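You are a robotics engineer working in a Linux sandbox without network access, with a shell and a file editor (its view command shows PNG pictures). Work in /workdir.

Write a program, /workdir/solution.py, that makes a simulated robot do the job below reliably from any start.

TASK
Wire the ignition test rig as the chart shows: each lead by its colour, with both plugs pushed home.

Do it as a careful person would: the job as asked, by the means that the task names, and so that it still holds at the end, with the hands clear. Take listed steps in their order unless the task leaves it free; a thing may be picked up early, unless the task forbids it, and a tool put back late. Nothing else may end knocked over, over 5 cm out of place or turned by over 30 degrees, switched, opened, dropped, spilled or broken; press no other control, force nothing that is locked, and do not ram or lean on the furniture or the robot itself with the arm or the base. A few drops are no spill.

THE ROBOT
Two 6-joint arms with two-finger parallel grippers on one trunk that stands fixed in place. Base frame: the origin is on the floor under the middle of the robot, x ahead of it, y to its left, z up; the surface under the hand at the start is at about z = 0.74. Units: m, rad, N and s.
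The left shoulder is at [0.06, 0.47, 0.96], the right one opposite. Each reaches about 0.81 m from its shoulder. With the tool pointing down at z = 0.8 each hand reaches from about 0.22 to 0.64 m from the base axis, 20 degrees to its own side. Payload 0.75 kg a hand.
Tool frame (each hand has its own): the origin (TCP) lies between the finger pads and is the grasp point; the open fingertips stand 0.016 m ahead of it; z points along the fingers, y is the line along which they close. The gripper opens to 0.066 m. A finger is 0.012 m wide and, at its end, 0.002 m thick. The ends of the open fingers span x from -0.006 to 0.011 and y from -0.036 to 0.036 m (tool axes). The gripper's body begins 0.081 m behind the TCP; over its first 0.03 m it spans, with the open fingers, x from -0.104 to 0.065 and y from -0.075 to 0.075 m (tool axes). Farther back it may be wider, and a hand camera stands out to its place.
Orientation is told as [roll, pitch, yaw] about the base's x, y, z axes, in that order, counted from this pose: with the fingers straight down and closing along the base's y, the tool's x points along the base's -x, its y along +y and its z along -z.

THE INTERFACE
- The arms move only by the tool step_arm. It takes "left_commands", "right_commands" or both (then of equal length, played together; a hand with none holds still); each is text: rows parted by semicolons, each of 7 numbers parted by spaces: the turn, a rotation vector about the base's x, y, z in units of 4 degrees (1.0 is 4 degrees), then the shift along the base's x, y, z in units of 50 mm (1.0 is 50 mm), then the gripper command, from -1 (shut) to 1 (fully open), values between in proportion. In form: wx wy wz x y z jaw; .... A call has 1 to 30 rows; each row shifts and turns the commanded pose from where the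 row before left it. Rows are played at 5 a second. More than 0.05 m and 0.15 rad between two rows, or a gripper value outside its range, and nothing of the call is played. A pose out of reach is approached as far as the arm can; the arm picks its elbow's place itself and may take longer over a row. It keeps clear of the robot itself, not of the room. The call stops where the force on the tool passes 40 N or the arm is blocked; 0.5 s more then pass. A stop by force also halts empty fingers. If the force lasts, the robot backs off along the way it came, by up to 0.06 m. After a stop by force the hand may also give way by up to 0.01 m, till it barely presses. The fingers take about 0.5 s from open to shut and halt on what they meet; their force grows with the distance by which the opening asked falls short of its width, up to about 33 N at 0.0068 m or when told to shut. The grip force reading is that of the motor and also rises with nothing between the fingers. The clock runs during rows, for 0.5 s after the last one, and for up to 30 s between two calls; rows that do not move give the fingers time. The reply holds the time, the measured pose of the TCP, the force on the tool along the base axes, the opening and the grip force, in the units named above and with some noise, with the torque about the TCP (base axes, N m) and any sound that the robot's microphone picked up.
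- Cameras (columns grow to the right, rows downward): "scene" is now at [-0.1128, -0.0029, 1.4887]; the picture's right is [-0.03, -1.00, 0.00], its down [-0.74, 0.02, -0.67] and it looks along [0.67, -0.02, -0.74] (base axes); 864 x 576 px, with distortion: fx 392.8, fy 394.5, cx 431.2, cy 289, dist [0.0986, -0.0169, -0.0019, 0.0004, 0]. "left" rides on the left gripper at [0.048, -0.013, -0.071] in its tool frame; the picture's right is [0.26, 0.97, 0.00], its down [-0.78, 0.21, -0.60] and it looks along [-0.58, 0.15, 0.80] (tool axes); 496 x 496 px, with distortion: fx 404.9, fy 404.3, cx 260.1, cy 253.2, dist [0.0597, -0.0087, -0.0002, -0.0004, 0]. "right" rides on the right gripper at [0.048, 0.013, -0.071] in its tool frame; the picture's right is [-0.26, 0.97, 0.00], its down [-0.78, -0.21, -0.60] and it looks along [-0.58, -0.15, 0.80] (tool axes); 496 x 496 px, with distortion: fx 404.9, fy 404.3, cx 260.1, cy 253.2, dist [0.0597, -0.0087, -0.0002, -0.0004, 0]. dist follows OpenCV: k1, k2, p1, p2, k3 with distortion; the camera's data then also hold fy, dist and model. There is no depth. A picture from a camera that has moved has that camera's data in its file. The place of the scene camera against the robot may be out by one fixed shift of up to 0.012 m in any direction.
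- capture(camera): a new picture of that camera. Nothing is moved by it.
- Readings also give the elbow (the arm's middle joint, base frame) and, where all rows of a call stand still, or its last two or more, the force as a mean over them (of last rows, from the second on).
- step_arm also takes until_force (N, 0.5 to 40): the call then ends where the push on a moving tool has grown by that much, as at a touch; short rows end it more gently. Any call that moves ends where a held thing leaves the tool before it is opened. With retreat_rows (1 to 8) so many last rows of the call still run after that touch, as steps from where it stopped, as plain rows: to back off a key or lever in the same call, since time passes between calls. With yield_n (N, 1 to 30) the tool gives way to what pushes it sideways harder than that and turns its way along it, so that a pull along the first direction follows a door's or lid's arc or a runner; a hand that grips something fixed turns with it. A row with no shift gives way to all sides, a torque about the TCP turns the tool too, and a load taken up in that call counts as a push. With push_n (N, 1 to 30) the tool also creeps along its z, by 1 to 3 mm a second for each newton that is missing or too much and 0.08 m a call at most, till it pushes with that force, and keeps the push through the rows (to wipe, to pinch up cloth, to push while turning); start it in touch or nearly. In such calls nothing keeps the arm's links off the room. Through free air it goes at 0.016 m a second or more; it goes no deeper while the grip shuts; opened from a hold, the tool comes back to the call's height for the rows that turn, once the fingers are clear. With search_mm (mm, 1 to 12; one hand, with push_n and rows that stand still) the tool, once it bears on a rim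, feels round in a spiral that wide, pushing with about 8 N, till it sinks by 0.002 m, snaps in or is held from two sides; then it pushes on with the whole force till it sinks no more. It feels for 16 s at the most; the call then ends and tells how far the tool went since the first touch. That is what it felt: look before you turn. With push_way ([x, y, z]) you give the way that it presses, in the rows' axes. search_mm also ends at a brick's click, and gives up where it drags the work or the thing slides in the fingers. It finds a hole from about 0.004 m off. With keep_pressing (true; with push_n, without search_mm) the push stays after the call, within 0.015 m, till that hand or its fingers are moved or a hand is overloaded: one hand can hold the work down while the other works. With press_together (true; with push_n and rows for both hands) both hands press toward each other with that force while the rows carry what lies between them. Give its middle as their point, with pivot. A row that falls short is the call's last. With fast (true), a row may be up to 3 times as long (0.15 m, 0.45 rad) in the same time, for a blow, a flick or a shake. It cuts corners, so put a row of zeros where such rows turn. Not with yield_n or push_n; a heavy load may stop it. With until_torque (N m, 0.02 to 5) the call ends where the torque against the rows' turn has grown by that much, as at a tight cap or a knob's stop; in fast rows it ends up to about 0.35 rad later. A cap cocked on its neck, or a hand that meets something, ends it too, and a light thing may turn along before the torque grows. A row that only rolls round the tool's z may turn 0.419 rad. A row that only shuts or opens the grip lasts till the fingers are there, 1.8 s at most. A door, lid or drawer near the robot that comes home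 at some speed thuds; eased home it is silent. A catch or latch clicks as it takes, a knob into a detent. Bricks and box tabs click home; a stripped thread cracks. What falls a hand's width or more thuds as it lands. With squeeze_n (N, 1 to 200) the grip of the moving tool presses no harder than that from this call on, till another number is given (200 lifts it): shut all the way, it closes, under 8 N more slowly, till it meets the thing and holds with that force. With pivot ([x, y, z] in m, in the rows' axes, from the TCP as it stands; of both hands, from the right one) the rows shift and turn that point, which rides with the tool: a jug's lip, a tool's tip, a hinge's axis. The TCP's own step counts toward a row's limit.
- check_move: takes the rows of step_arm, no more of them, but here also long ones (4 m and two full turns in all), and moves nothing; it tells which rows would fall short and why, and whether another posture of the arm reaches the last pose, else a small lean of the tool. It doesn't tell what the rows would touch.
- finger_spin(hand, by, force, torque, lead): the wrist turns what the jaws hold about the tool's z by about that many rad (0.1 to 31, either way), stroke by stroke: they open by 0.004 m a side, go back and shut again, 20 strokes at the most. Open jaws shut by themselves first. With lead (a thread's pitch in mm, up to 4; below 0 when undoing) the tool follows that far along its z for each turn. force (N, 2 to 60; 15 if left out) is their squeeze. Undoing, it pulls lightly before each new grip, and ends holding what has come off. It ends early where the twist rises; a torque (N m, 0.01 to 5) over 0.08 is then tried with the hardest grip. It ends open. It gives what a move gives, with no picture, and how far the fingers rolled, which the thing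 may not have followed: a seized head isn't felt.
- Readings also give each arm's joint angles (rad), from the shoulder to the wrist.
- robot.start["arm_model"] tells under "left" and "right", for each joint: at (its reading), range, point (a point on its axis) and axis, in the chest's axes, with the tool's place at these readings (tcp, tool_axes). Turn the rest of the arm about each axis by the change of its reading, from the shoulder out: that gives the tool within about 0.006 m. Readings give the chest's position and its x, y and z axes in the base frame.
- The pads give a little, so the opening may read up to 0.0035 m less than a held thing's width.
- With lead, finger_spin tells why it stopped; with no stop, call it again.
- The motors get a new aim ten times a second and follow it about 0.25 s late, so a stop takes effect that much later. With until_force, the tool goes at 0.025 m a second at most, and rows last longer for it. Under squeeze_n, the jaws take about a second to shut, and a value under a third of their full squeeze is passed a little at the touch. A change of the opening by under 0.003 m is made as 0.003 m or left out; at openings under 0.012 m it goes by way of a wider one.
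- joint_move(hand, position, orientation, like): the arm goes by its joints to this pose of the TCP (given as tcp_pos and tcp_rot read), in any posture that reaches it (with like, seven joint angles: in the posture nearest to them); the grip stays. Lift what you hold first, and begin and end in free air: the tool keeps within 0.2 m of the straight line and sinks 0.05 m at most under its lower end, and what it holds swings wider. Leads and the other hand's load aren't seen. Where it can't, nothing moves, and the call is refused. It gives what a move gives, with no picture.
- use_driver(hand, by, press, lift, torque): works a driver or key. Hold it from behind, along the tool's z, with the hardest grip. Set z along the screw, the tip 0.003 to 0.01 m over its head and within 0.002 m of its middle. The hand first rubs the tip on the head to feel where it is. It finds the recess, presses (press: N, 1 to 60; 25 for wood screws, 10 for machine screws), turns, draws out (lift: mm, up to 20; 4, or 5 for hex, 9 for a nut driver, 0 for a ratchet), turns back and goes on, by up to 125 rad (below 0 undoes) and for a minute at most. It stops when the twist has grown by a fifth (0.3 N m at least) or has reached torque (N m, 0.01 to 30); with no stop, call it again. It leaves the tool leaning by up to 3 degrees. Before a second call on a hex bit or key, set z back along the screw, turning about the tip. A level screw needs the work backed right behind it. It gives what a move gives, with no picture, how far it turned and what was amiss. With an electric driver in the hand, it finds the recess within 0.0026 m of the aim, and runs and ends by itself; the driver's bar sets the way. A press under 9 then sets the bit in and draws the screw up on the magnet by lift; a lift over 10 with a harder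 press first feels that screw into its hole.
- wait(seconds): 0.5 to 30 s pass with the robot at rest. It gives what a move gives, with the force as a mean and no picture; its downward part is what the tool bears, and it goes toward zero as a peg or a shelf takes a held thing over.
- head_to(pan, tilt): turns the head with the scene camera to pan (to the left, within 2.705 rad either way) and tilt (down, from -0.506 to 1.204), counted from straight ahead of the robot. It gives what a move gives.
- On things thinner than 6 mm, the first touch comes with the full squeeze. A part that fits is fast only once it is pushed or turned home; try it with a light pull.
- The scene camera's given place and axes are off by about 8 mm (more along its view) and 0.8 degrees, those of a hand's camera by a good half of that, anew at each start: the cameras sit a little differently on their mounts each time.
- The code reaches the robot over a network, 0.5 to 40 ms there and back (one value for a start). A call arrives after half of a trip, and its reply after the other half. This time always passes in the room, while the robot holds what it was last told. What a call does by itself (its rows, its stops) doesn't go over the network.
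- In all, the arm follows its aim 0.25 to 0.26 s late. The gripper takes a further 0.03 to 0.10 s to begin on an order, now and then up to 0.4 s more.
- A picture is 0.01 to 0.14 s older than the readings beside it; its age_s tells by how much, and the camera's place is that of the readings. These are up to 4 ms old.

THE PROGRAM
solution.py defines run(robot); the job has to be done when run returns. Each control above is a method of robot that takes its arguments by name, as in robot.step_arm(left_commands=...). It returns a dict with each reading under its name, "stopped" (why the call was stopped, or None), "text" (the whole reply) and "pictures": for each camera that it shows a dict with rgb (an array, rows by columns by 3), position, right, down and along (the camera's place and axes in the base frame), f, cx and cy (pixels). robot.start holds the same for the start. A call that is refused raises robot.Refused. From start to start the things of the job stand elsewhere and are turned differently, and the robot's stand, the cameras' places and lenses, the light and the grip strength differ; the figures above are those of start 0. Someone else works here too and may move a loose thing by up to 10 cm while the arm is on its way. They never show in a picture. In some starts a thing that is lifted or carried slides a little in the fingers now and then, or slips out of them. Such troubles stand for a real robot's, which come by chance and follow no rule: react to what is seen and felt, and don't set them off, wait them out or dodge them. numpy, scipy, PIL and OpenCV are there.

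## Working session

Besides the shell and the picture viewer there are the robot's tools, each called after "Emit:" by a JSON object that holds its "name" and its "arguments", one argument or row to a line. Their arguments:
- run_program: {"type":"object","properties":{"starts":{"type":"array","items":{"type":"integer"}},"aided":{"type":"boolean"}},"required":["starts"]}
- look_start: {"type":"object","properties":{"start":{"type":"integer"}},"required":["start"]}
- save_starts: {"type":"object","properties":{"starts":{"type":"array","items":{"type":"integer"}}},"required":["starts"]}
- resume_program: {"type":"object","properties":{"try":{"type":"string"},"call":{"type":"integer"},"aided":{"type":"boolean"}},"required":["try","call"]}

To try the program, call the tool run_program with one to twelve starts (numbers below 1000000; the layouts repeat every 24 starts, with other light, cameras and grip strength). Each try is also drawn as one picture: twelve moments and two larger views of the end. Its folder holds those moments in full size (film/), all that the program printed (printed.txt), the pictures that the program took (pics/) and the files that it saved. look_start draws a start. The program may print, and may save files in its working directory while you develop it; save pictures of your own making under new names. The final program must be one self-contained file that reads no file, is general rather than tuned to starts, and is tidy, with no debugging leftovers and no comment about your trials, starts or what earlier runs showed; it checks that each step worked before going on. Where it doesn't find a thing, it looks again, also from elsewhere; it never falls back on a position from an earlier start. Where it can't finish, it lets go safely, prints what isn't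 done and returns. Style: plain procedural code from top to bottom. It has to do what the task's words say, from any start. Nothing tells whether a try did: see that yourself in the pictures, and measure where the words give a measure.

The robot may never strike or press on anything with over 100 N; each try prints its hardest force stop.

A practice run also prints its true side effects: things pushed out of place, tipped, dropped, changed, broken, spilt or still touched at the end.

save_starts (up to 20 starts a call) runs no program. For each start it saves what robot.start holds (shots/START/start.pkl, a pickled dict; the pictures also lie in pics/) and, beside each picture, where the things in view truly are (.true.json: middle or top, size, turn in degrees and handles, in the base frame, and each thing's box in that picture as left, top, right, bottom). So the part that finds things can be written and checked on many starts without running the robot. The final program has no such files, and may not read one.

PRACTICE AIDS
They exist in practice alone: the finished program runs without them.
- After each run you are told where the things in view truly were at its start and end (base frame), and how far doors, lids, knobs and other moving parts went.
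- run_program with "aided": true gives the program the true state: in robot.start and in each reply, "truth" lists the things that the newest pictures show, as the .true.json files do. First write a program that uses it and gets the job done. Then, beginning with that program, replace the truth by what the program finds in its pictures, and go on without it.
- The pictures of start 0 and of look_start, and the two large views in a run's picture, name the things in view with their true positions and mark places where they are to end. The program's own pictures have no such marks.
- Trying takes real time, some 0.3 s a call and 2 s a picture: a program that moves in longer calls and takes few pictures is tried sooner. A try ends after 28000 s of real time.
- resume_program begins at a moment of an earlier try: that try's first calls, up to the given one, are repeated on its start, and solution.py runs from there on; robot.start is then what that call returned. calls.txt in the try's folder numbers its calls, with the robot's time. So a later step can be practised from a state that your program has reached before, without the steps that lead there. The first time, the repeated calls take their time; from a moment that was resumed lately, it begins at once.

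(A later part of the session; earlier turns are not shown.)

```bash
cd /workdir; cat src/s6.py
```

```text
# Handling plugs

def holding(bot, hand):
    return 0.007 < width(bot, hand) < 0.0125


def let_go(bot, hand):
    """Opens the fingers a little and draws them back along themselves."""
    set_jaws(bot, hand, NARROW_OPENING)
    place, axes = pose(bot, hand)
    move(bot, hand, place - 0.035 * unit(axes[:, 2] - UP), axes, 0.1)


def touch_down(bot, hand, point, goal):
    """Lowers the hand till it touches the table, and takes the weight off again."""
    pressed = creep(bot, hand, point, goal, -UP, 0.012)
    nudge(bot, hand, (pressed + 0.002) * UP)


def look_at_plug(bot, hand, colour, state, reach):
    """The plug's state as the hand's camera shows it (or None), the picture, and where other leads are in it."""
    view = hand_look(bot, hand)
    maps = likeness(view, state)
    seen = see_lying(view, maps.pop(colour), state, reach)
    sketch(bot, view, state if seen is None else seen, 'plug', colour)  #D
    return seen, view, np.max(list(maps.values()), axis=0)


def hover(bot, hand, state, axes):
    """Takes the hand to where its camera has a plug in full view."""
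    if bot['opening'][hand] != LOOK_OPENING:
        set_jaws(bot, hand, LOOK_OPENING)
    return travel(bot, hand, state[:3] - axes @ SIGHT, axes, min(0.85, max(0.82, pose(bot, hand)[0][2])))


def straddle(bot, hand, colour, state, axes, along):
    """Brings the fingers close over a place along a plug; returns the plug's state as seen from there, or None."""
    place = state[:3] + along * heading(state[3]) - axes @ GRASP
    set_jaws(bot, hand, NARROW_OPENING)
    if settle(bot, hand, place + 0.036 * UP, axes) and move(bot, hand, place + 0.018 * UP, axes, 0.1):
        return look_at_plug(bot, hand, colour, state, 0.009)[0]
    return None


def shut_on(bot, hand, colour, lean, state):
    """Shuts the fingers on a plug; returns how it then sits in them, or None."""
    place, axes = pose(bot, hand)
    set_jaws(bot, hand, 0.0)
    say('  shut', width(bot, hand), 'seen', mm(state[:3]), 'grasp', mm(tool_point(bot, hand, GRASP)))  #D
    if not holding(bot, hand):
        let_go(bot, hand)
        return None
    to_grip = attitude(0, lean, 0) @ axes.T
    middle = to_grip @ (state[:3] - place)
    return {'colour': colour, 'lean': lean, 'state': np.array([middle[0], 0.0, middle[2], 0.0, np.arcsin((to_grip @ plug_axis(state))[2])])}


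def pick(bot, job):
    """Looks at a lying plug from close by and grasps it where it is freest; returns how it sits in the fingers, or None."""
    hand, colour, lean = job['hand'], job['colour'], job['lean']
    state, view = np.r_[job['plug']['place'], job['plug']['yaw'], 0.0], None
    for _ in range(3):
        cost, roll = plan_grasp(bot, hand, state[:3], state[3], lean)
        if cost > 8:
            say('  no grasp')  #D
            return None
        axes = attitude(state[3], lean, roll)
        if view is not None and np.linalg.norm(turn_between(pose(bot, hand)[1], axes)) < 0.6:
            break
        if not hover(bot, hand, state, axes):
            return None
        state, view, others = look_at_plug(bot, hand, colour, state, 0.024)
        if state is None:
            job['unseen'] = True
            return None
    else:
        return None
    options = [(crowding(view, others, state, (s - 0.006, s + 0.006), (0.002, 0.013), (-0.003, 0.003, 0.008)) + 3 * abs(s), s)
               for s in np.arange(-0.006, 0.0041, 0.002)]
    along = min(options)[1]
    covered_nose = crowding(view, others, state, (along, TIP), (0.0, 0.005), (0.004, 0.008)) > 0.03
    say('  crowding', [round(o[0] - 3 * abs(o[1]), 2) for o in options], 'along', mm(along), 'nose', covered_nose)  #D
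    state = straddle(bot, hand, colour, state, axes, along)
    if state is None:
        return None
    touch_down(bot, hand, GRASP, state[:3] + along * heading(state[3]))
    place, axes = pose(bot, hand)
    state[2] = BARREL + min((place + finger_corners(side, NARROW_OPENING, 0) @ axes.T)[:, 2].min() for side in (1, -1))
    state[4] = 0.0
    grip = shut_on(bot, hand, colour, lean, state)
    drawn_back = place - 0.03 * heading(state[3]) + 0.004 * UP
    if grip is not None and covered_nose and clearance(bot, drawn_back, axes) > 0.005:
        move(bot, hand, drawn_back, axes, 0.06)
    return grip


def held_point(grip, along):
    """A point on the held plug's axis, in the tool's frame."""
    return (grip['state'][:3] + along * plug_axis(grip['state'])) @ attitude(0, grip['lean'], 0)


def lift_off(bot, hand):
    """Lifts the held plug over the other leads and draws it away from the rig; False if it was stopped or lost."""
    here, now = pose(bot, hand)
    ahead = heading(bot['rig']['yaw'])
    lifted = np.r_[here[:2], 0.805]
    too_near = (lifted - bot['rig']['centre']) @ ahead + 0.07
    stops = [lifted] + [lifted - too_near * ahead] * int(too_near > 0.005)
    return holding(bot, hand) and all(move(bot, hand, stop, now, 0.12) and holding(bot, hand) for stop in stops)


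def carry(bot, hand, place, axes):
    return travel(bot, hand, place, axes, 0.8, 0.004, 0.12) and holding(bot, hand)


def hoist(bot, hand, spot, axes, twin):
    """Lifts a lead off the table altogether, takes it over a spot and lowers it in a U; False if it was stopped or lost."""
    way = spot + LAYING * [1, twin, 1] @ level_axes(bot['rig']['yaw'])
    tops = np.linspace(np.r_[pose(bot, hand)[0][:2], way[0, 2]], way[0], 11)
    top = next((top for top in tops if effort(bot, hand, top, axes, 0.7) < 1), way[0])
    return all(move(bot, hand, stop, axes, 0.12) and holding(bot, hand) for stop in [top, *way])


def lay_down(bot, hand, grip, laying):
    """Takes the held plug to a spot on the table, or else lowers it where it is, and lets go; False if it did not get there."""
    middle, arrived = held_point(grip, 0), lift_off(bot, hand) and laying is not None
    if arrived:
        spot, twin, axes = laying['spot'], laying['twin'], attitude(bot['rig']['yaw'], grip['lean'], laying['roll'])
        bot['hoisted'] += [grip['colour']] * abs(twin)
        arrived = (not twin or hoist(bot, hand, spot, axes, twin)) and carry(bot, hand, spot + 0.015 * UP - axes @ middle, axes)
    if holding(bot, hand):
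        if not arrived:
            spot, axes = np.r_[tool_point(bot, hand, middle)[:2], LYING], pose(bot, hand)[1]
            move(bot, hand, spot + 0.02 * UP - axes @ middle, axes, 0.1)
        touch_down(bot, hand, middle, spot)
    let_go(bot, hand)
    return arrived


def approach(bot, hand, point, goal, axes, beyond):
    """Lines a point of the tool up before a place on the rig's front and creeps to it; returns what creep does, or None if stopped."""
    ahead = heading(bot['rig']['yaw'])
    if not (settle(bot, hand, goal - 0.024 * ahead - axes @ point, axes, 0.003, 0.1) and holding(bot, hand)):
        return None
    move(bot, hand, goal - 0.013 * ahead - axes @ point, axes, 0.1)
    return creep(bot, hand, point, goal, ahead, beyond)


def take_aim(bot, hand, grip, hole, axes):
    """Touches the rig's front with the pin above a socket, then looks at both; returns the grip and the hole's place, or None."""
    ahead, frame = heading(bot['rig']['yaw']), attitude(0, grip['lean'], 0)
    tip = held_point(grip, TIP)
    if not approach(bot, hand, tip, hole + 0.009 * UP, axes, 0.012):
        return None
    touch_place, touch_axes = pose(bot, hand)
    say('  touched', mm(touch_place + touch_axes @ tip - hole))  #D
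    hole = hole + ((touch_place + touch_axes @ tip - hole) @ ahead) * ahead
    move(bot, hand, touch_place - 0.014 * ahead, axes, 0.1)
    aside = axes @ (np.array([0, 0.35 * (bot['mount'][hand][1] - 0.013 * SIDE[hand]), -0.004]) @ frame)
    if not (settle(bot, hand, hole - 0.014 * ahead + aside - axes @ tip, axes, 0.0025, 0.1) and holding(bot, hand)):
        return None
    view = tool_look(bot, hand)
    grip_view = carried(view, np.zeros(3), frame)
    member = likeness(carried(without_fingers(view, width(bot, hand)), *pose(bot, hand)), hole - 0.07 * ahead)[grip['colour']]
    state, share = see_held(grip_view, member, grip, width(bot, hand))
    say('  held share %.2f' % share, mm(state[:3]), state[3:].round(3), 'expected', mm(grip['state'][:3]), grip['state'][3:].round(3))  #D
    sketch(bot, grip_view, state, 'held', (grip, width(bot, hand)))  #D
    if share > 0.4:
        grip = dict(grip, state=state)
    hole = hole + ((touch_place + touch_axes @ held_point(grip, TIP) - hole) @ ahead) * ahead
    outline = plug_outline(grip_view, grip['state'])[0][0] @ frame
    view = carried(covered(without_fingers(view, width(bot, hand)), outline), *pose(bot, hand))
    rings = find_rings(view, hole, bot['rig']['yaw'], (0.006, 0.006), bot['ring'][hand], True)
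    say('  ring', [(mm(c - hole), round(s, 2)) for c, s in rings])  #D
    rings = [(share, centre) for centre, share in rings if share > 0.2 and np.linalg.norm(centre - hole) < 0.01]
    return grip, max(rings, key=lambda ring: ring[0])[1] if rings else hole


def work_plug(bot, hand, tip, hole, sense, pressed=0.0):
    """Pushes the held plug in (sense 1) or pulls it out (-1) with a growing force, rocking it if it binds, and eases off.

    Returns whether it snapped in or came out, and how deep its pin then is."""
    ways, q = level_axes(bot['rig']['yaw']), read_joints(bot, hand)
    jacobian = forward(bot, hand, q + bot['offsets'][hand])[2]
    per_metre = damped_solve(jacobian, np.r_[ways[0], 0, 0, 0])
    per_newton = np.hstack([ways, np.cross(pose(bot, hand)[1] @ tip, ways)]) @ jacobian / STIFFNESS
    start = depth = (tool_point(bot, hand, tip) - hole) @ ways[0]
    sent, done = pressed * per_metre, False
    for force in (2, 4, 6, 8, 10, 12, 14, 16, 18, 20, 22, 24, 26, 28) if sense > 0 else (8, 12, 16, 19, 22, 25, 28, 31, 34):
        rocking = np.array(ROCKING) * min(force / 2 - 6, 7) if force > 16 and not done else np.zeros((1, 2))
        wanted = [(depth - start + 0.0005 * sense) * per_metre + np.r_[12 if done else sense * force, sway] @ per_newton for sway in rocking]
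        free = play_path(bot, hand, q + np.array([sent] + wanted))
        sent, was_done = wanted[-1], done
        depth = (tool_point(bot, hand, tip) - hole) @ ways[0]
        done = done or ('snap' in bot['reading']['text'] if sense > 0 else depth < 0.002)
        say('    push', sense * force, mm(tool_point(bot, hand, tip) - hole), bot['reading'][hand + '_force'], bot['reading'][hand + '_torque'], done, level=2)  #D
        note_stiffness(bot, hand, q + sent, free, force, depth)  #D
        missed = sense > 0 and force >= 8 and depth < min(0.00025 * force, 0.004)
        if not free or was_done or (sense < 0 if done else missed or np.linalg.norm(bot['reading'][hand + '_force']) > 37):
            break
    say('  pushed', sense * force, 'depth', mm(depth), 'snapped', done, 'torque', bot['reading'][hand + '_torque'])  #D
    if free:
        play_path(bot, hand, np.linspace(q + sent, read_joints(bot, hand) - bot['lag'][hand], 4))
        bot['lag'][hand] = np.zeros(6)
    return done, depth


def withdraw(bot, hand, tip, hole):
    """Takes the held plug back from a socket; False if it stays in."""
    ahead = heading(bot['rig']['yaw'])
    if (tool_point(bot, hand, tip) - hole) @ ahead > 0.004 and not any(work_plug(bot, hand, tip, hole, -1)[0] for _ in range(2)):
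        return False
    place, axes = pose(bot, hand)
    return move(bot, hand, place - (0.015 + (tool_point(bot, hand, tip) - hole) @ ahead) * ahead, axes, 0.05)


def insert(bot, hand, grip, number, roll):
    """Brings the held plug to a socket and pushes it home; True if it is left in the socket."""
    yaw = bot['rig']['yaw']
    ahead, left, _ = level_axes(yaw)
    hole = socket_place(bot['rig'], number)
    axes = attitude(yaw, grip['lean'], roll)
    if not (lift_off(bot, hand) and carry(bot, hand, hole - 0.04 * ahead + 0.009 * UP - axes @ held_point(grip, TIP), axes)):
        return False
    for sideways, upward in AIMS:
        aim = take_aim(bot, hand, grip, hole, axes)
        if aim is None:
            return False
        grip, hole = aim
        tell_truth(bot, hand, grip, number)  #D
        if not -0.25 < grip['state'][4] < 0.14:
            return False
        tip = held_point(grip, TIP)
        axes = attitude(yaw, grip['lean'] - np.clip(grip['state'][4], -0.2, 0.04), roll)
        pressed = approach(bot, hand, tip, hole + sideways * left + upward * UP, axes, -0.0003)
        if pressed is None:
            return False
        say('  at hole', mm(tool_point(bot, hand, tip) - hole), 'pressed', mm(pressed), 'q', read_joints(bot, hand).round(2))  #D
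        snapped, depth = work_plug(bot, hand, tip, hole, 1, pressed)
        if not snapped and depth > 0.004:
            snapped, depth = work_plug(bot, hand, tip, hole, 1)
        if snapped or depth > 0.0095 or not withdraw(bot, hand, tip, hole):
            return True
        if depth > 0.004:
            break
    return False


def put_aside(bot, hand, grip, number, twin):
    """Lays the held plug, or with twin its whole lead, on a free part of the table; False if it did not get there."""
    spots = free_spots(bot, grip['colour'], bot['waiting'][grip['colour']] if twin else ROW[number], twin)
    return lay_down(bot, hand, grip, plan_laying(bot, hand, grip['lean'], number, spots, twin))


def do_job(bot, job):
    """Takes a plug to its socket, or to the spot where it is to wait; True if that worked."""
    hand = job['hand']
    grip = pick(bot, job)
    if grip is None:
        return False
    if 'spot' in job:
        return lay_down(bot, hand, grip, job)
    if 0.009 < width(bot, hand) < 0.0112 and insert(bot, hand, grip, job['socket'], job['roll']):
        let_go(bot, hand)
        return True
    put_aside(bot, hand, grip, job['socket'], job['plug']['twin'])
    return False


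def look_at_seated(bot, number):
    """Brings a hand over the plug in a socket; returns the hand, its lean and axes, the plug's state and the picture, or None."""
    rig = bot['rig']
    _, roll, hand, lean = pushers(bot, number)[0]
    park(bot, 'left' if hand == 'right' else 'right')
    axes = attitude(rig['yaw'], lean, roll)
    seated = np.r_[socket_place(rig, number) - FRONT * heading(rig['yaw']), rig['yaw'], 0.0]
    say('INSPECT', number, COLOURS[number], hand)  #D
    if not hover(bot, hand, seated, axes):
        return None
    state, view, _ = look_at_plug(bot, hand, COLOURS[number], seated, 0.014)
    return None if state is None else {'hand': hand, 'lean': lean, 'axes': axes, 'state': state, 'view': view}


def rework(bot, number, sight, take_out):
    """Grasps the plug in a socket and pushes it again, or takes it out and lays it aside; True if it is out."""
    hand, colour = sight['hand'], COLOURS[number]
    state = straddle(bot, hand, colour, sight['state'], sight['axes'], 0.0)
    if state is None:
        return False
    creep(bot, hand, GRASP, state[:3], -UP, -0.0005)
    grip = shut_on(bot, hand, colour, sight['lean'], state)
    if grip is None:
        return False
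    tip = held_point(grip, TIP)
    hole = tool_point(bot, hand, tip) - 0.009 * heading(bot['rig']['yaw'])
    if take_out and withdraw(bot, hand, tip, hole):
        bot['home'].remove(number)
        put_aside(bot, hand, grip, number, (len(open_sockets(bot, colour)) - 1) * (1 if number == max(CHART[colour]) else -1))
        return True
    work_plug(bot, hand, tip, hole, 1)
    let_go(bot, hand)
    return False


def inspect(bot, number):
    """Looks closely at a plug in its socket; True if it is home. Else it is pushed again or, if that has not helped, taken out."""
    sight = look_at_seated(bot, number)
    if sight is None:
        return False
    gap = see_gap(sight['view'], sight['state'], bot['rig']['yaw'])
    if gap is not None and gap < 0.0009:
        return True
    bot['pushed again'].append(number)
    rework(bot, number, sight, gap is not None and bot['pushed again'].count(number) % 3 == 0)
    return False


def take_step(bot):
    """Does the next job; returns its lead and whether it worked. A lead whose last plug can't be had is taken out and laid afresh."""
    job = choose_job(bot)
    for number in bot['home']:
        colour = COLOURS[number]
        if open_sockets(bot, colour) and bot['strikes'][colour] % 4 == 3:
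            say('JOB', colour, number, 'unplug')  #D
            sight = look_at_seated(bot, number)
            return colour, sight is not None and rework(bot, number, sight, True)
    if job is None:
        return min((colour for colour in CHART if open_sockets(bot, colour)), key=bot['strikes'].get), False
    say('JOB', job['colour'], job['socket'], job['hand'], 'lean', job['lean'], 'roll', job['roll'], 'from', mm(job['plug']['place']), 'yaw %.2f score %.2f' % (job['plug']['yaw'], job['plug']['score']), 'cost %.1f' % job['cost'], '%s to %s' % ('hoist' if job['twin'] else 'relay', mm(job['spot'])) if 'spot' in job else '')  #D
    done = do_job(bot, job)
    if not done:
        bot['failed'].append(job)
    return job['colour'], done


def wire(bot):
    """Seats plug after plug; returns the sockets whose plugs were at last seen to be home."""
    jobs, failures = 0, 0
    for _ in range(6):
        while True:
            checkpoint(bot)  #D
            look_at_table(bot, bot['strikes'].get(bot['last'], 0) % 4 == 2)
            if len(bot['home']) == len(SOCKETS) or failures >= MOST_SETBACKS or jobs >= MOST_JOBS:
                break
            bot['last'], done = take_step(bot)
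            bot['strikes'][bot['last']] = 0 if done else bot['strikes'][bot['last']] + 1
            jobs, failures = jobs + 1, failures + (not done)
            say('' if done else 'SETBACK')  #D
        filled = set(bot['home'])
        confirmed = {number for number in sorted(filled) if inspect(bot, number)}
        if confirmed == filled:
            break
    return confirmed


def run(robot):
    bot = {'robot': robot, 'reading': robot.start, 'model': robot.start['arm_model'],
           'opening': dict.fromkeys(SIDE, FULL_OPENING), 'lag': dict.fromkeys(SIDE, np.zeros(6)),
           'offsets': dict.fromkeys(SIDE, np.zeros(6)), 'mount': dict.fromkeys(SIDE, np.zeros(3)), 'head': (np.zeros(3), np.eye(3)),
           'home': set(), 'failed': [], 'hoisted': [], 'pushed again': [], 'strikes': dict.fromkeys(CHART, 0), 'last': None,
           'waiting': {}, 'pushes': {}}
    resumed = restore(bot)  #D
    confirmed = wire(bot) if resumed or locate_rig(bot) else set()
    for hand in SIDE:
        park(bot, hand)
    missing = [f'{colour} lead to {SOCKETS[number]}' for colour in CHART for number in CHART[colour] if number not in confirmed]
    print('Not done: ' + '; '.join(missing) if missing else 'All five leads are wired and every plug is home.')
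    summary(bot)  #D
```

```bash
cd /workdir; cat src/s2.py src/s3.py
```

```text
# Pictures

def as_view(picture):
    lens = np.array([[picture['f'], 0, picture['cx']], [0, picture.get('fy', picture['f']), picture['cy']], [0, 0, 1.0]])
    rgb = np.asarray(picture['rgb'], np.float32)
    return {'rgb': rgb, 'clear': np.ones(rgb.shape[:2], np.float32), 'eye': np.array(picture['position'], float),
            'axes': np.array([picture['right'], picture['down'], picture['along']], float),
            'lens': lens, 'dist': np.array(picture.get('dist', np.zeros(5)), float)}


def carried(view, place, axes):
    """A view told in a frame with this pose, now told in the outer frame."""
    return dict(view, eye=place + axes @ view['eye'], axes=view['axes'] @ axes.T)


def project(view, points):
    local = (np.asarray(points) - view['eye']) @ view['axes'].T
    depth = np.maximum(local[..., 2], 1e-3)
    x, y = local[..., 0] / depth, local[..., 1] / depth
    k1, k2, p1, p2, k3 = view['dist']
    r2 = np.minimum(x * x + y * y, 3.5)
    gain = 1 + r2 * (k1 + r2 * (k2 + r2 * k3))
    u = x * gain + 2 * p1 * x * y + p2 * (r2 + 2 * x * x)
    v = y * gain + p1 * (r2 + 2 * y * y) + 2 * p2 * x * y
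    lens = view['lens']
    return np.stack([lens[0, 0] * u + lens[0, 2], lens[1, 1] * v + lens[1, 2]], -1)


def sample(image, pixels):
    grid = np.asarray(pixels, np.float32)
    return cv2.remap(image, grid[..., 0], grid[..., 1], cv2.INTER_LINEAR, borderMode=cv2.BORDER_REPLICATE)


def visible(view, pixels):
    rows, columns = view['clear'].shape
    inside = np.all((pixels >= 3) & (pixels <= np.array([columns, rows]) - 4), axis=-1)
    return inside & (sample(view['clear'], np.clip(pixels, 0, columns).reshape(-1, pixels.shape[-2], 2)).reshape(inside.shape) > 0.5)


def covered(view, *bodies):
    """The view with what lies behind these convex bodies marked as hidden."""
    clear = view['clear'].copy()
    for corners in bodies:
        cv2.fillConvexPoly(clear, cv2.convexHull(np.clip(project(view, corners), -5000, 5000).astype(np.int32)), 0)
    return dict(view, clear=clear)


def finger_corners(side, opening, length, margin=0.0):
    """Corners of the tapering end of one finger."""
    corners = []
    for back in (-margin, length):
        for x, y in itertools.product((FINGER_FRONT - 0.361 * back - margin, FINGER_REAR + 0.2 * back + margin),
                                      (0.09 * max(back, 0) - margin, 0.0024 + 0.433 * back + margin)):
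            corners.append([x, side * (opening / 2 + y), FINGER_END - back])
    return np.array(corners)


def tool_look(bot, hand):
    """A picture of a hand's camera, told in the tool's frame."""
    view = as_view(bot['robot'].capture(camera=hand)['pictures'][hand])
    bot['calls'] += 1  #D
    place, axes = read_pose(bot, hand)
    return carried(view, bot['mount'][hand] - place @ axes, axes.T)


def without_fingers(view, opening):
    return covered(view, *(finger_corners(side, opening, 0.055, 0.0007) for side in (1, -1)))


def hand_look(bot, hand):
    return carried(without_fingers(tool_look(bot, hand), width(bot, hand)), *pose(bot, hand))


def head_look(bot):
    for hand in SIDE:
        park(bot, hand)
    bot['calls'] += 1  #D
    return carried(as_view(bot['robot'].capture(camera='scene')['pictures']['scene']), *bot['head'])


def flat_view(view, centre, axes, halves, cell):
    """The picture laid on a plane spanned by two axes: the grid of places, their colours, and which are seen."""
    a, b = np.meshgrid(*(np.arange(-half, half, cell) for half in halves), indexing='ij')
    grid = centre + a[..., None] * axes[0] + b[..., None] * axes[1]
    pixels = project(view, grid)
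    return grid, sample(view['rgb'], pixels), visible(view, pixels)


def hue_and_saturation(rgb):
    level = rgb.mean(-1) + 0.05
    a = (rgb[..., 0] - (rgb[..., 1] + rgb[..., 2]) / 2) / level
    b = (rgb[..., 1] - rgb[..., 2]) * 0.866 / level
    return np.degrees(np.arctan2(b, a)), np.hypot(a, b)


def annulus(inner, outer, cell, extent=0.012):
    half = int(extent / cell)
    r = np.hypot(*np.mgrid[-half:half + 1, -half:half + 1]) * cell
    inside = ramp(np.minimum(r - inner, outer - r), -cell / 2, cell / 2)
    return (inside / inside.sum()).astype(np.float32)


def filtered(image, kernel):
    return cv2.filter2D(image.astype(np.float32), -1, kernel, borderType=cv2.BORDER_CONSTANT)


def outward(view, points, inner):
    """Pixels of outline points and the normals there, given the points with their neighbours, and points inside."""
    pixels = project(view, points[0])
    normals = unit(project(view, points[1]) - pixels)[:, ::-1] * [1, -1]
    return pixels, normals * np.sign(((pixels - project(view, inner)) * normals).sum(-1))[:, None]


def find_edges(image, pixels, normals, reach, contrast):
    """The best edge along each normal within reach, and its strength."""
    steps = np.arange(-reach - 2, reach + 2.01, 0.5)
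    lines = pixels[:, None] + normals[:, None] * steps[:, None]
    sideways = normals[:, None, ::-1] * [1.0, -1.0]
    profiles = sum(sample(image, lines + k * sideways) for k in (-1, 0, 1)) / 3
    strength = contrast(profiles[:, :-4], profiles[:, 4:])
    slope = np.linalg.norm(profiles[:, 4:] - profiles[:, :-4], axis=-1)
    steps = steps[2:-2]
    peak = np.zeros(strength.shape, bool)
    peak[:, 1:-1] = (slope[:, 1:-1] >= slope[:, :-2]) & (slope[:, 1:-1] > slope[:, 2:])
    best = np.clip((strength * peak * (1 - 0.4 * (steps / (reach + 1)) ** 2)).argmax(1), 1, len(steps) - 2)
    rows = np.arange(len(pixels))
    a, b, c = (slope[rows, best + k] for k in (-1, 0, 1))
    offset = steps[best] + 0.25 * np.clip((a - c) / np.minimum(a - 2 * b + c, -1e-6), -1, 1)
    return pixels + normals * offset[:, None], np.maximum(strength[rows, best], 0) * peak[rows, best]


def any_step(inside, outside):
    return np.linalg.norm(outside - inside, axis=-1) / (inside.mean(-1) + outside.mean(-1) + 20)


def dark_to_white(inside, outside):
    return (outside.min(-1) - inside.min(-1)) / (outside.min(-1) + 0.1)


def brass_to_white(inside, outside):
    return dark_to_white(inside, outside) * ramp(hue_and_saturation(inside)[1], 0.1, 0.25)


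# Finding the rig and calibrating the cameras and arms on it

def socket_place(rig, number):
    return rig['centre'] + ROW[number] * heading(rig['yaw'] + np.pi / 2)


def find_row(view):
    """The row of brass sockets in a head picture: how well it matches, its centre, its yaw and its apparent scale."""
    cell = 0.002
    grid, rgb, seen = flat_view(view, np.array([0.53, 0.0, SOCKET_HEIGHT]), np.eye(3), (0.19, 0.56), cell)
    rgb = rgb / np.median(rgb[seen], axis=0)
    level = np.log(rgb.min(-1) + 0.05)
    warm = np.log(rgb[..., 0] + 0.05) - np.log(rgb[..., 2] + 0.05)
    spot, around = annulus(-1, 0.006, cell, 0.02), annulus(0.010, 0.016, cell, 0.02)
    spots = np.sqrt(ramp(filtered(level, around - spot), 0.05, 0.6) * ramp(filtered(warm, spot - around), 0, 0.25))
    spots = cv2.GaussianBlur(spots * ramp(filtered(level, around), -0.3, 0) * seen, (0, 0), 1)
    padded = np.pad(spots, 170)
    best = (-1, None, None, None)
    for yaw, scale in itertools.product(np.arange(-0.25, 0.25, 0.008), np.arange(0.96, 1.041, 0.005)):
        shifts = 170 + np.round(np.outer(ROW * scale / cell, level_axes(yaw)[1, :2])).astype(int)
        total = sum(padded[i:i + spots.shape[0], j:j + spots.shape[1]] for i, j in shifts) / len(ROW)
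        if total.max() > best[0]:
            best = (total.max(), grid[np.unravel_index(total.argmax(), total.shape)], yaw, scale)
    return best


def fit_mount(view, opening):
    """How far a hand's camera sits from its told place, by the edges of the fingers in its picture."""
    points, ahead, inner = [], [], []
    for side in (1, -1):
        face = side * (opening / 2 + 0.0002)
        front, rear = np.array([FINGER_FRONT, face, FINGER_END]), np.array([FINGER_REAR, face, FINGER_END])
        for corner, way, lengths in ((front, [-0.361, side * 0.099, -1], np.linspace(0.001, 0.03, 16)),
                                     (front, [1, 0, 0], np.linspace(0.0015, 0.0085, 10)),
                                     (rear + [0, side * 0.0022, 0], [0.2, side * 0.433, -1], np.linspace(0.001, 0.025, 16))):
            points += list(corner + np.outer(lengths, way))
            ahead += list(corner + np.outer(lengths + 0.001, way))
            inner += [(front + rear) / 2 + [0, side * 0.001, -0.015]] * len(lengths)
    points = np.array(points)
    normals = outward(view, (points, np.array(ahead)), np.array(inner))[1]
    grey = cv2.GaussianBlur(view['rgb'].mean(-1), (0, 0), 1.5)
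    shifts = np.array(list(itertools.product(np.arange(-0.014, 0.0141, 0.001), repeat=3)))
    pixels = project(view, points - shifts[:, None])
    inside, outside = sample(grey, pixels - 3 * normals), sample(grey, pixels + 3 * normals)
    step = (outside - inside) / (outside + inside + 10)
    shift = shifts[np.minimum(np.abs(step) + step / 2, 0.15).mean(1).argmax()]
    for reach in (6, 3, 2):
        edges, strength = find_edges(view['rgb'], project(view, points - shift), normals, reach, any_step)
        fit = least_squares(lambda s: ((project(view, points - s) - edges) * normals).sum(1) * ramp(strength, 0.02, 0.08),
                            shift, loss='cauchy', f_scale=0.5, x_scale=0.001)
        shift = fit.x
    return shift, np.mean((np.abs(fit.fun) < 0.8) & (strength > 0.03))


def fit_ring(view, centre, axes, radius, in_plane):
    """Fits the rim of a socket's brass ring, keeping it to its plane if that is known; also gives the share of the rim found."""
    free = axes[1:] if in_plane else axes
    shift = np.zeros(len(free))
    angles = np.linspace(0, 2 * np.pi, 48, endpoint=False)
    rim, next_to = (centre + radius * (np.outer(np.cos(a), axes[1]) + np.outer(np.sin(a), axes[2])) for a in (angles, angles + 0.02))
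    for reach in (6, 3, 2):
        pixels, normals = outward(view, (rim + shift @ free, next_to + shift @ free), centre + shift @ free)
        edges, strength = find_edges(view['rgb'], pixels, normals, reach, brass_to_white)
        weight = ramp(strength, 0.08, 0.18) * visible(view, edges + 2 * normals) * visible(view, edges - 2 * normals)
        fit = least_squares(lambda s: np.r_[((project(view, rim + s @ free) - edges) * normals).sum(1) * weight, s * [20, 100, 100][-len(s):]],
                            shift, loss='cauchy', f_scale=0.5, x_scale=0.001)
        shift = fit.x
    return centre + shift @ free, np.mean((np.abs(fit.fun[:len(rim)]) < 0.8) & (weight > 0.5))


def find_rings(view, middle, yaw, halves, radius=RING, in_plane=False):
    """Socket rings on the rig's front near a place, as centres with the share of the rim that was seen."""
    cell, axes = 0.001, level_axes(yaw)
    grid, rgb, seen = flat_view(view, middle, axes[1:], np.array(halves) + 0.012, cell)
    if seen.sum() < 100:
        return []
    level = rgb.min(-1)
    white = np.median(rgb[seen & (level >= np.percentile(level[seen], 80))], axis=0) + 1
    hue, saturation = hue_and_saturation(rgb / white)
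    brass = ramp(saturation, 0.2, 0.45) * ramp(np.abs(hue - 40), 24, 14) * seen
    inner, outer = annulus(0.0035, RING - 0.0008, cell), annulus(RING + 0.0012, RING + 0.004, cell)
    score = filtered(brass, inner - outer) * ramp(filtered((rgb / white).min(-1) * seen, outer) / (filtered(seen, outer) + 0.01), 0.25, 0.45)
    balanced = dict(view, rgb=(view['rgb'] / white).astype(np.float32))
    peaks = grid[(score > 0.2) & (score == ndimage.maximum_filter(score, 21))]
    return [fit_ring(balanced, place, axes, radius, in_plane) for place in peaks]


def survey(bot, hand):
    """Takes pictures of the sockets with one hand from several postures, and finds its camera's place by the fingers in them."""
    side, rig = SIDE[hand], bot['rig']
    set_jaws(bot, hand, FULL_OPENING)
    shots = []
    for along, yaw, lean, roll, distance in SURVEY:
        axes = attitude(rig['yaw'] + yaw * side, lean, roll * side)
        aim = rig['centre'] + along * side * level_axes(rig['yaw'])[1]
        for retreat in np.arange(0, 0.15, 0.01):
            place = aim - distance * axes @ [-0.58, 0.15 * side, 0.8] + retreat * np.array([-0.7, 0.5 * side, 0.3])
            place[2] = max(place[2], 0.815)
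            if place[0] < aim[0] - 0.075 and effort(bot, hand, place, axes, 0.6) < 3:
                break
        if travel(bot, hand, place, axes, 0.82, 0.02):
            shots.append({'hand': hand, 'view': tool_look(bot, hand), 'reading': (read_joints(bot, hand), *read_pose(bot, hand))})
    opening = width(bot, hand)
    park(bot, hand)
    fits = [fit_mount(shot['view'], opening) for shot in shots]
    shift = np.median([shift for shift, share in fits if share > 0.6] or [np.zeros(3)], axis=0)
    say('mount', hand, mm(shift), [round(share, 2) for _, share in fits], mm(np.std([a for a, _ in fits], axis=0)))  #D
    bot['mount'][hand] = bot['mount'][hand] + shift
    return [dict(shot, view=without_fingers(dict(shot['view'], eye=shot['view']['eye'] + shift), opening)) for shot in shots]


def rings_in_shot(bot, shot, least_share):
    """The rings in a survey picture, as seen from the camera in the tool's axes."""
    place, axes = corrected(bot, shot['hand'], *shot['reading'], bot['offsets'][shot['hand']])
    view, rig = carried(shot['view'], place, axes), bot['rig']
    middle = view['eye'] + view['axes'][2] * (rig['centre'][0] - view['eye'][0]) / view['axes'][2, 0]
    rings = find_rings(view, np.r_[middle[:2], SOCKET_HEIGHT], rig['yaw'], (0.15, 0.04))
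    return [(centre - view['eye']) @ axes for centre, share in rings if share > least_share]


def calibrate(bot, shots, least_share):
    """Solves the rig's place and each arm's joint offsets from the rings in the survey; True if they agree well."""
    rings = [rings_in_shot(bot, shot, least_share) for shot in shots]
    owner = np.array([shot['hand'] for shot, seen in zip(shots, rings) for _ in seen])
    if min(np.sum(owner == hand) for hand in SIDE) < 6:
        return False

    def unpack(x):
        rig = {'centre': bot['rig']['centre'] + np.r_[0.015 * x[:2], 0], 'yaw': bot['rig']['yaw'] + 0.02 * x[2]}
        return rig, dict(zip(SIDE, x[3:15].reshape(2, 6) * [0.025, 0.015, 0.015, 0.06, 0.06, 0.06])), dict(zip(SIDE, 1 + 0.03 * x[15:]))

    def misses(x, slide=0.0):
        """For each ring seen and each socket: the miss across the line of sight (mm) and along it (per cent)."""
        rig, offsets, scales = unpack(x)
        sockets = np.array([socket_place(rig, number) for number in range(len(ROW))]) + [0, slide, 0]
        rows = []
        for shot, seen in zip(shots, rings):
            place, axes = corrected(bot, shot['hand'], *shot['reading'], offsets[shot['hand']])
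            wanted = (sockets - place) @ axes - shot['view']['eye']
            for ring in seen:
                distance = np.linalg.norm(ring)
                depth = np.linalg.norm(wanted, axis=1) / (distance * scales[shot['hand']]) - 1
                rows.append(np.c_[(unit(wanted) - unit(ring)) * distance * 1000, depth * 100])
        return np.array(rows)

    # The ring pattern tells which socket is which, once it is slid along the row to its best match for each hand.
    x = np.zeros(17)
    slid = np.array([misses(x, slide) for slide in np.arange(-0.06, 0.061, 0.004)])
    match = np.exp(-0.5 * (np.abs(slid[..., 1]).min(-1) / 10) ** 2)
    table = np.array([slid[match[:, owner == hand].sum(1).argmax(), k] for k, hand in enumerate(owner)])
    for _ in range(3):
        labels = (np.arange(len(owner)), np.linalg.norm(table, axis=-1).argmin(1))
        x = least_squares(lambda x: np.r_[misses(x)[labels].ravel(), x], x, loss='soft_l1', max_nfev=15).x
        table = misses(x)
    errors = np.linalg.norm(table[labels][:, :3], axis=1)
    rig, offsets, scales = unpack(x)
    say('calibration', mm(rig['centre']), 'yaw %.2f' % np.degrees(rig['yaw']), [np.degrees(o).round(1).tolist() for o in offsets.values()], [round(s, 3) for s in scales.values()], 'rings', [int(np.sum(owner == h)) for h in SIDE], 'errors', np.percentile(errors, [50, 90, 100]).round(1))  #D
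    if min(np.mean(errors[owner == hand] < 3) for hand in SIDE) < 0.7:
        return False
    bot.update(rig=rig, offsets=offsets, ring={hand: RING * scales[hand] for hand in SIDE})
    return True


def locate_rig(bot):
    """Finds the rig, calibrates both arms on it and corrects the head camera to match; False if that fails."""
    for pan, tilt in ((0.0, 0.85), (0.05, 0.95), (-0.05, 0.75)):
        bot['reading'] = bot['robot'].head_to(pan=pan, tilt=tilt)
        bot['calls'] += 1  #D
        view = head_look(bot)
        score, centre, yaw, scale = find_row(view)
        say('row', round(score, 2), mm(centre), round(yaw, 3), round(scale, 3))  #D
        if score < 0.45:
            continue
        bot['rig'] = {'centre': centre, 'yaw': yaw}
        shots = survey(bot, 'left') + survey(bot, 'right')
        pickle.dump(([dict(s, view=dict(s['view'], rgb=s['view']['rgb'].astype(np.uint8), clear=s['view']['clear'].astype(np.uint8))) for s in shots], bot['rig'], bot['model']), open('survey.pkl', 'wb'))  #D
        if calibrate(bot, shots, 0.5) and calibrate(bot, shots, 0.75):
            turn = level_axes(bot['rig']['yaw'] - yaw).T
            eye = bot['rig']['centre'] + turn @ (view['eye'] - centre) / scale
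            bot['head'] = (eye - turn @ view['eye'], turn)
            return True
    return False
```

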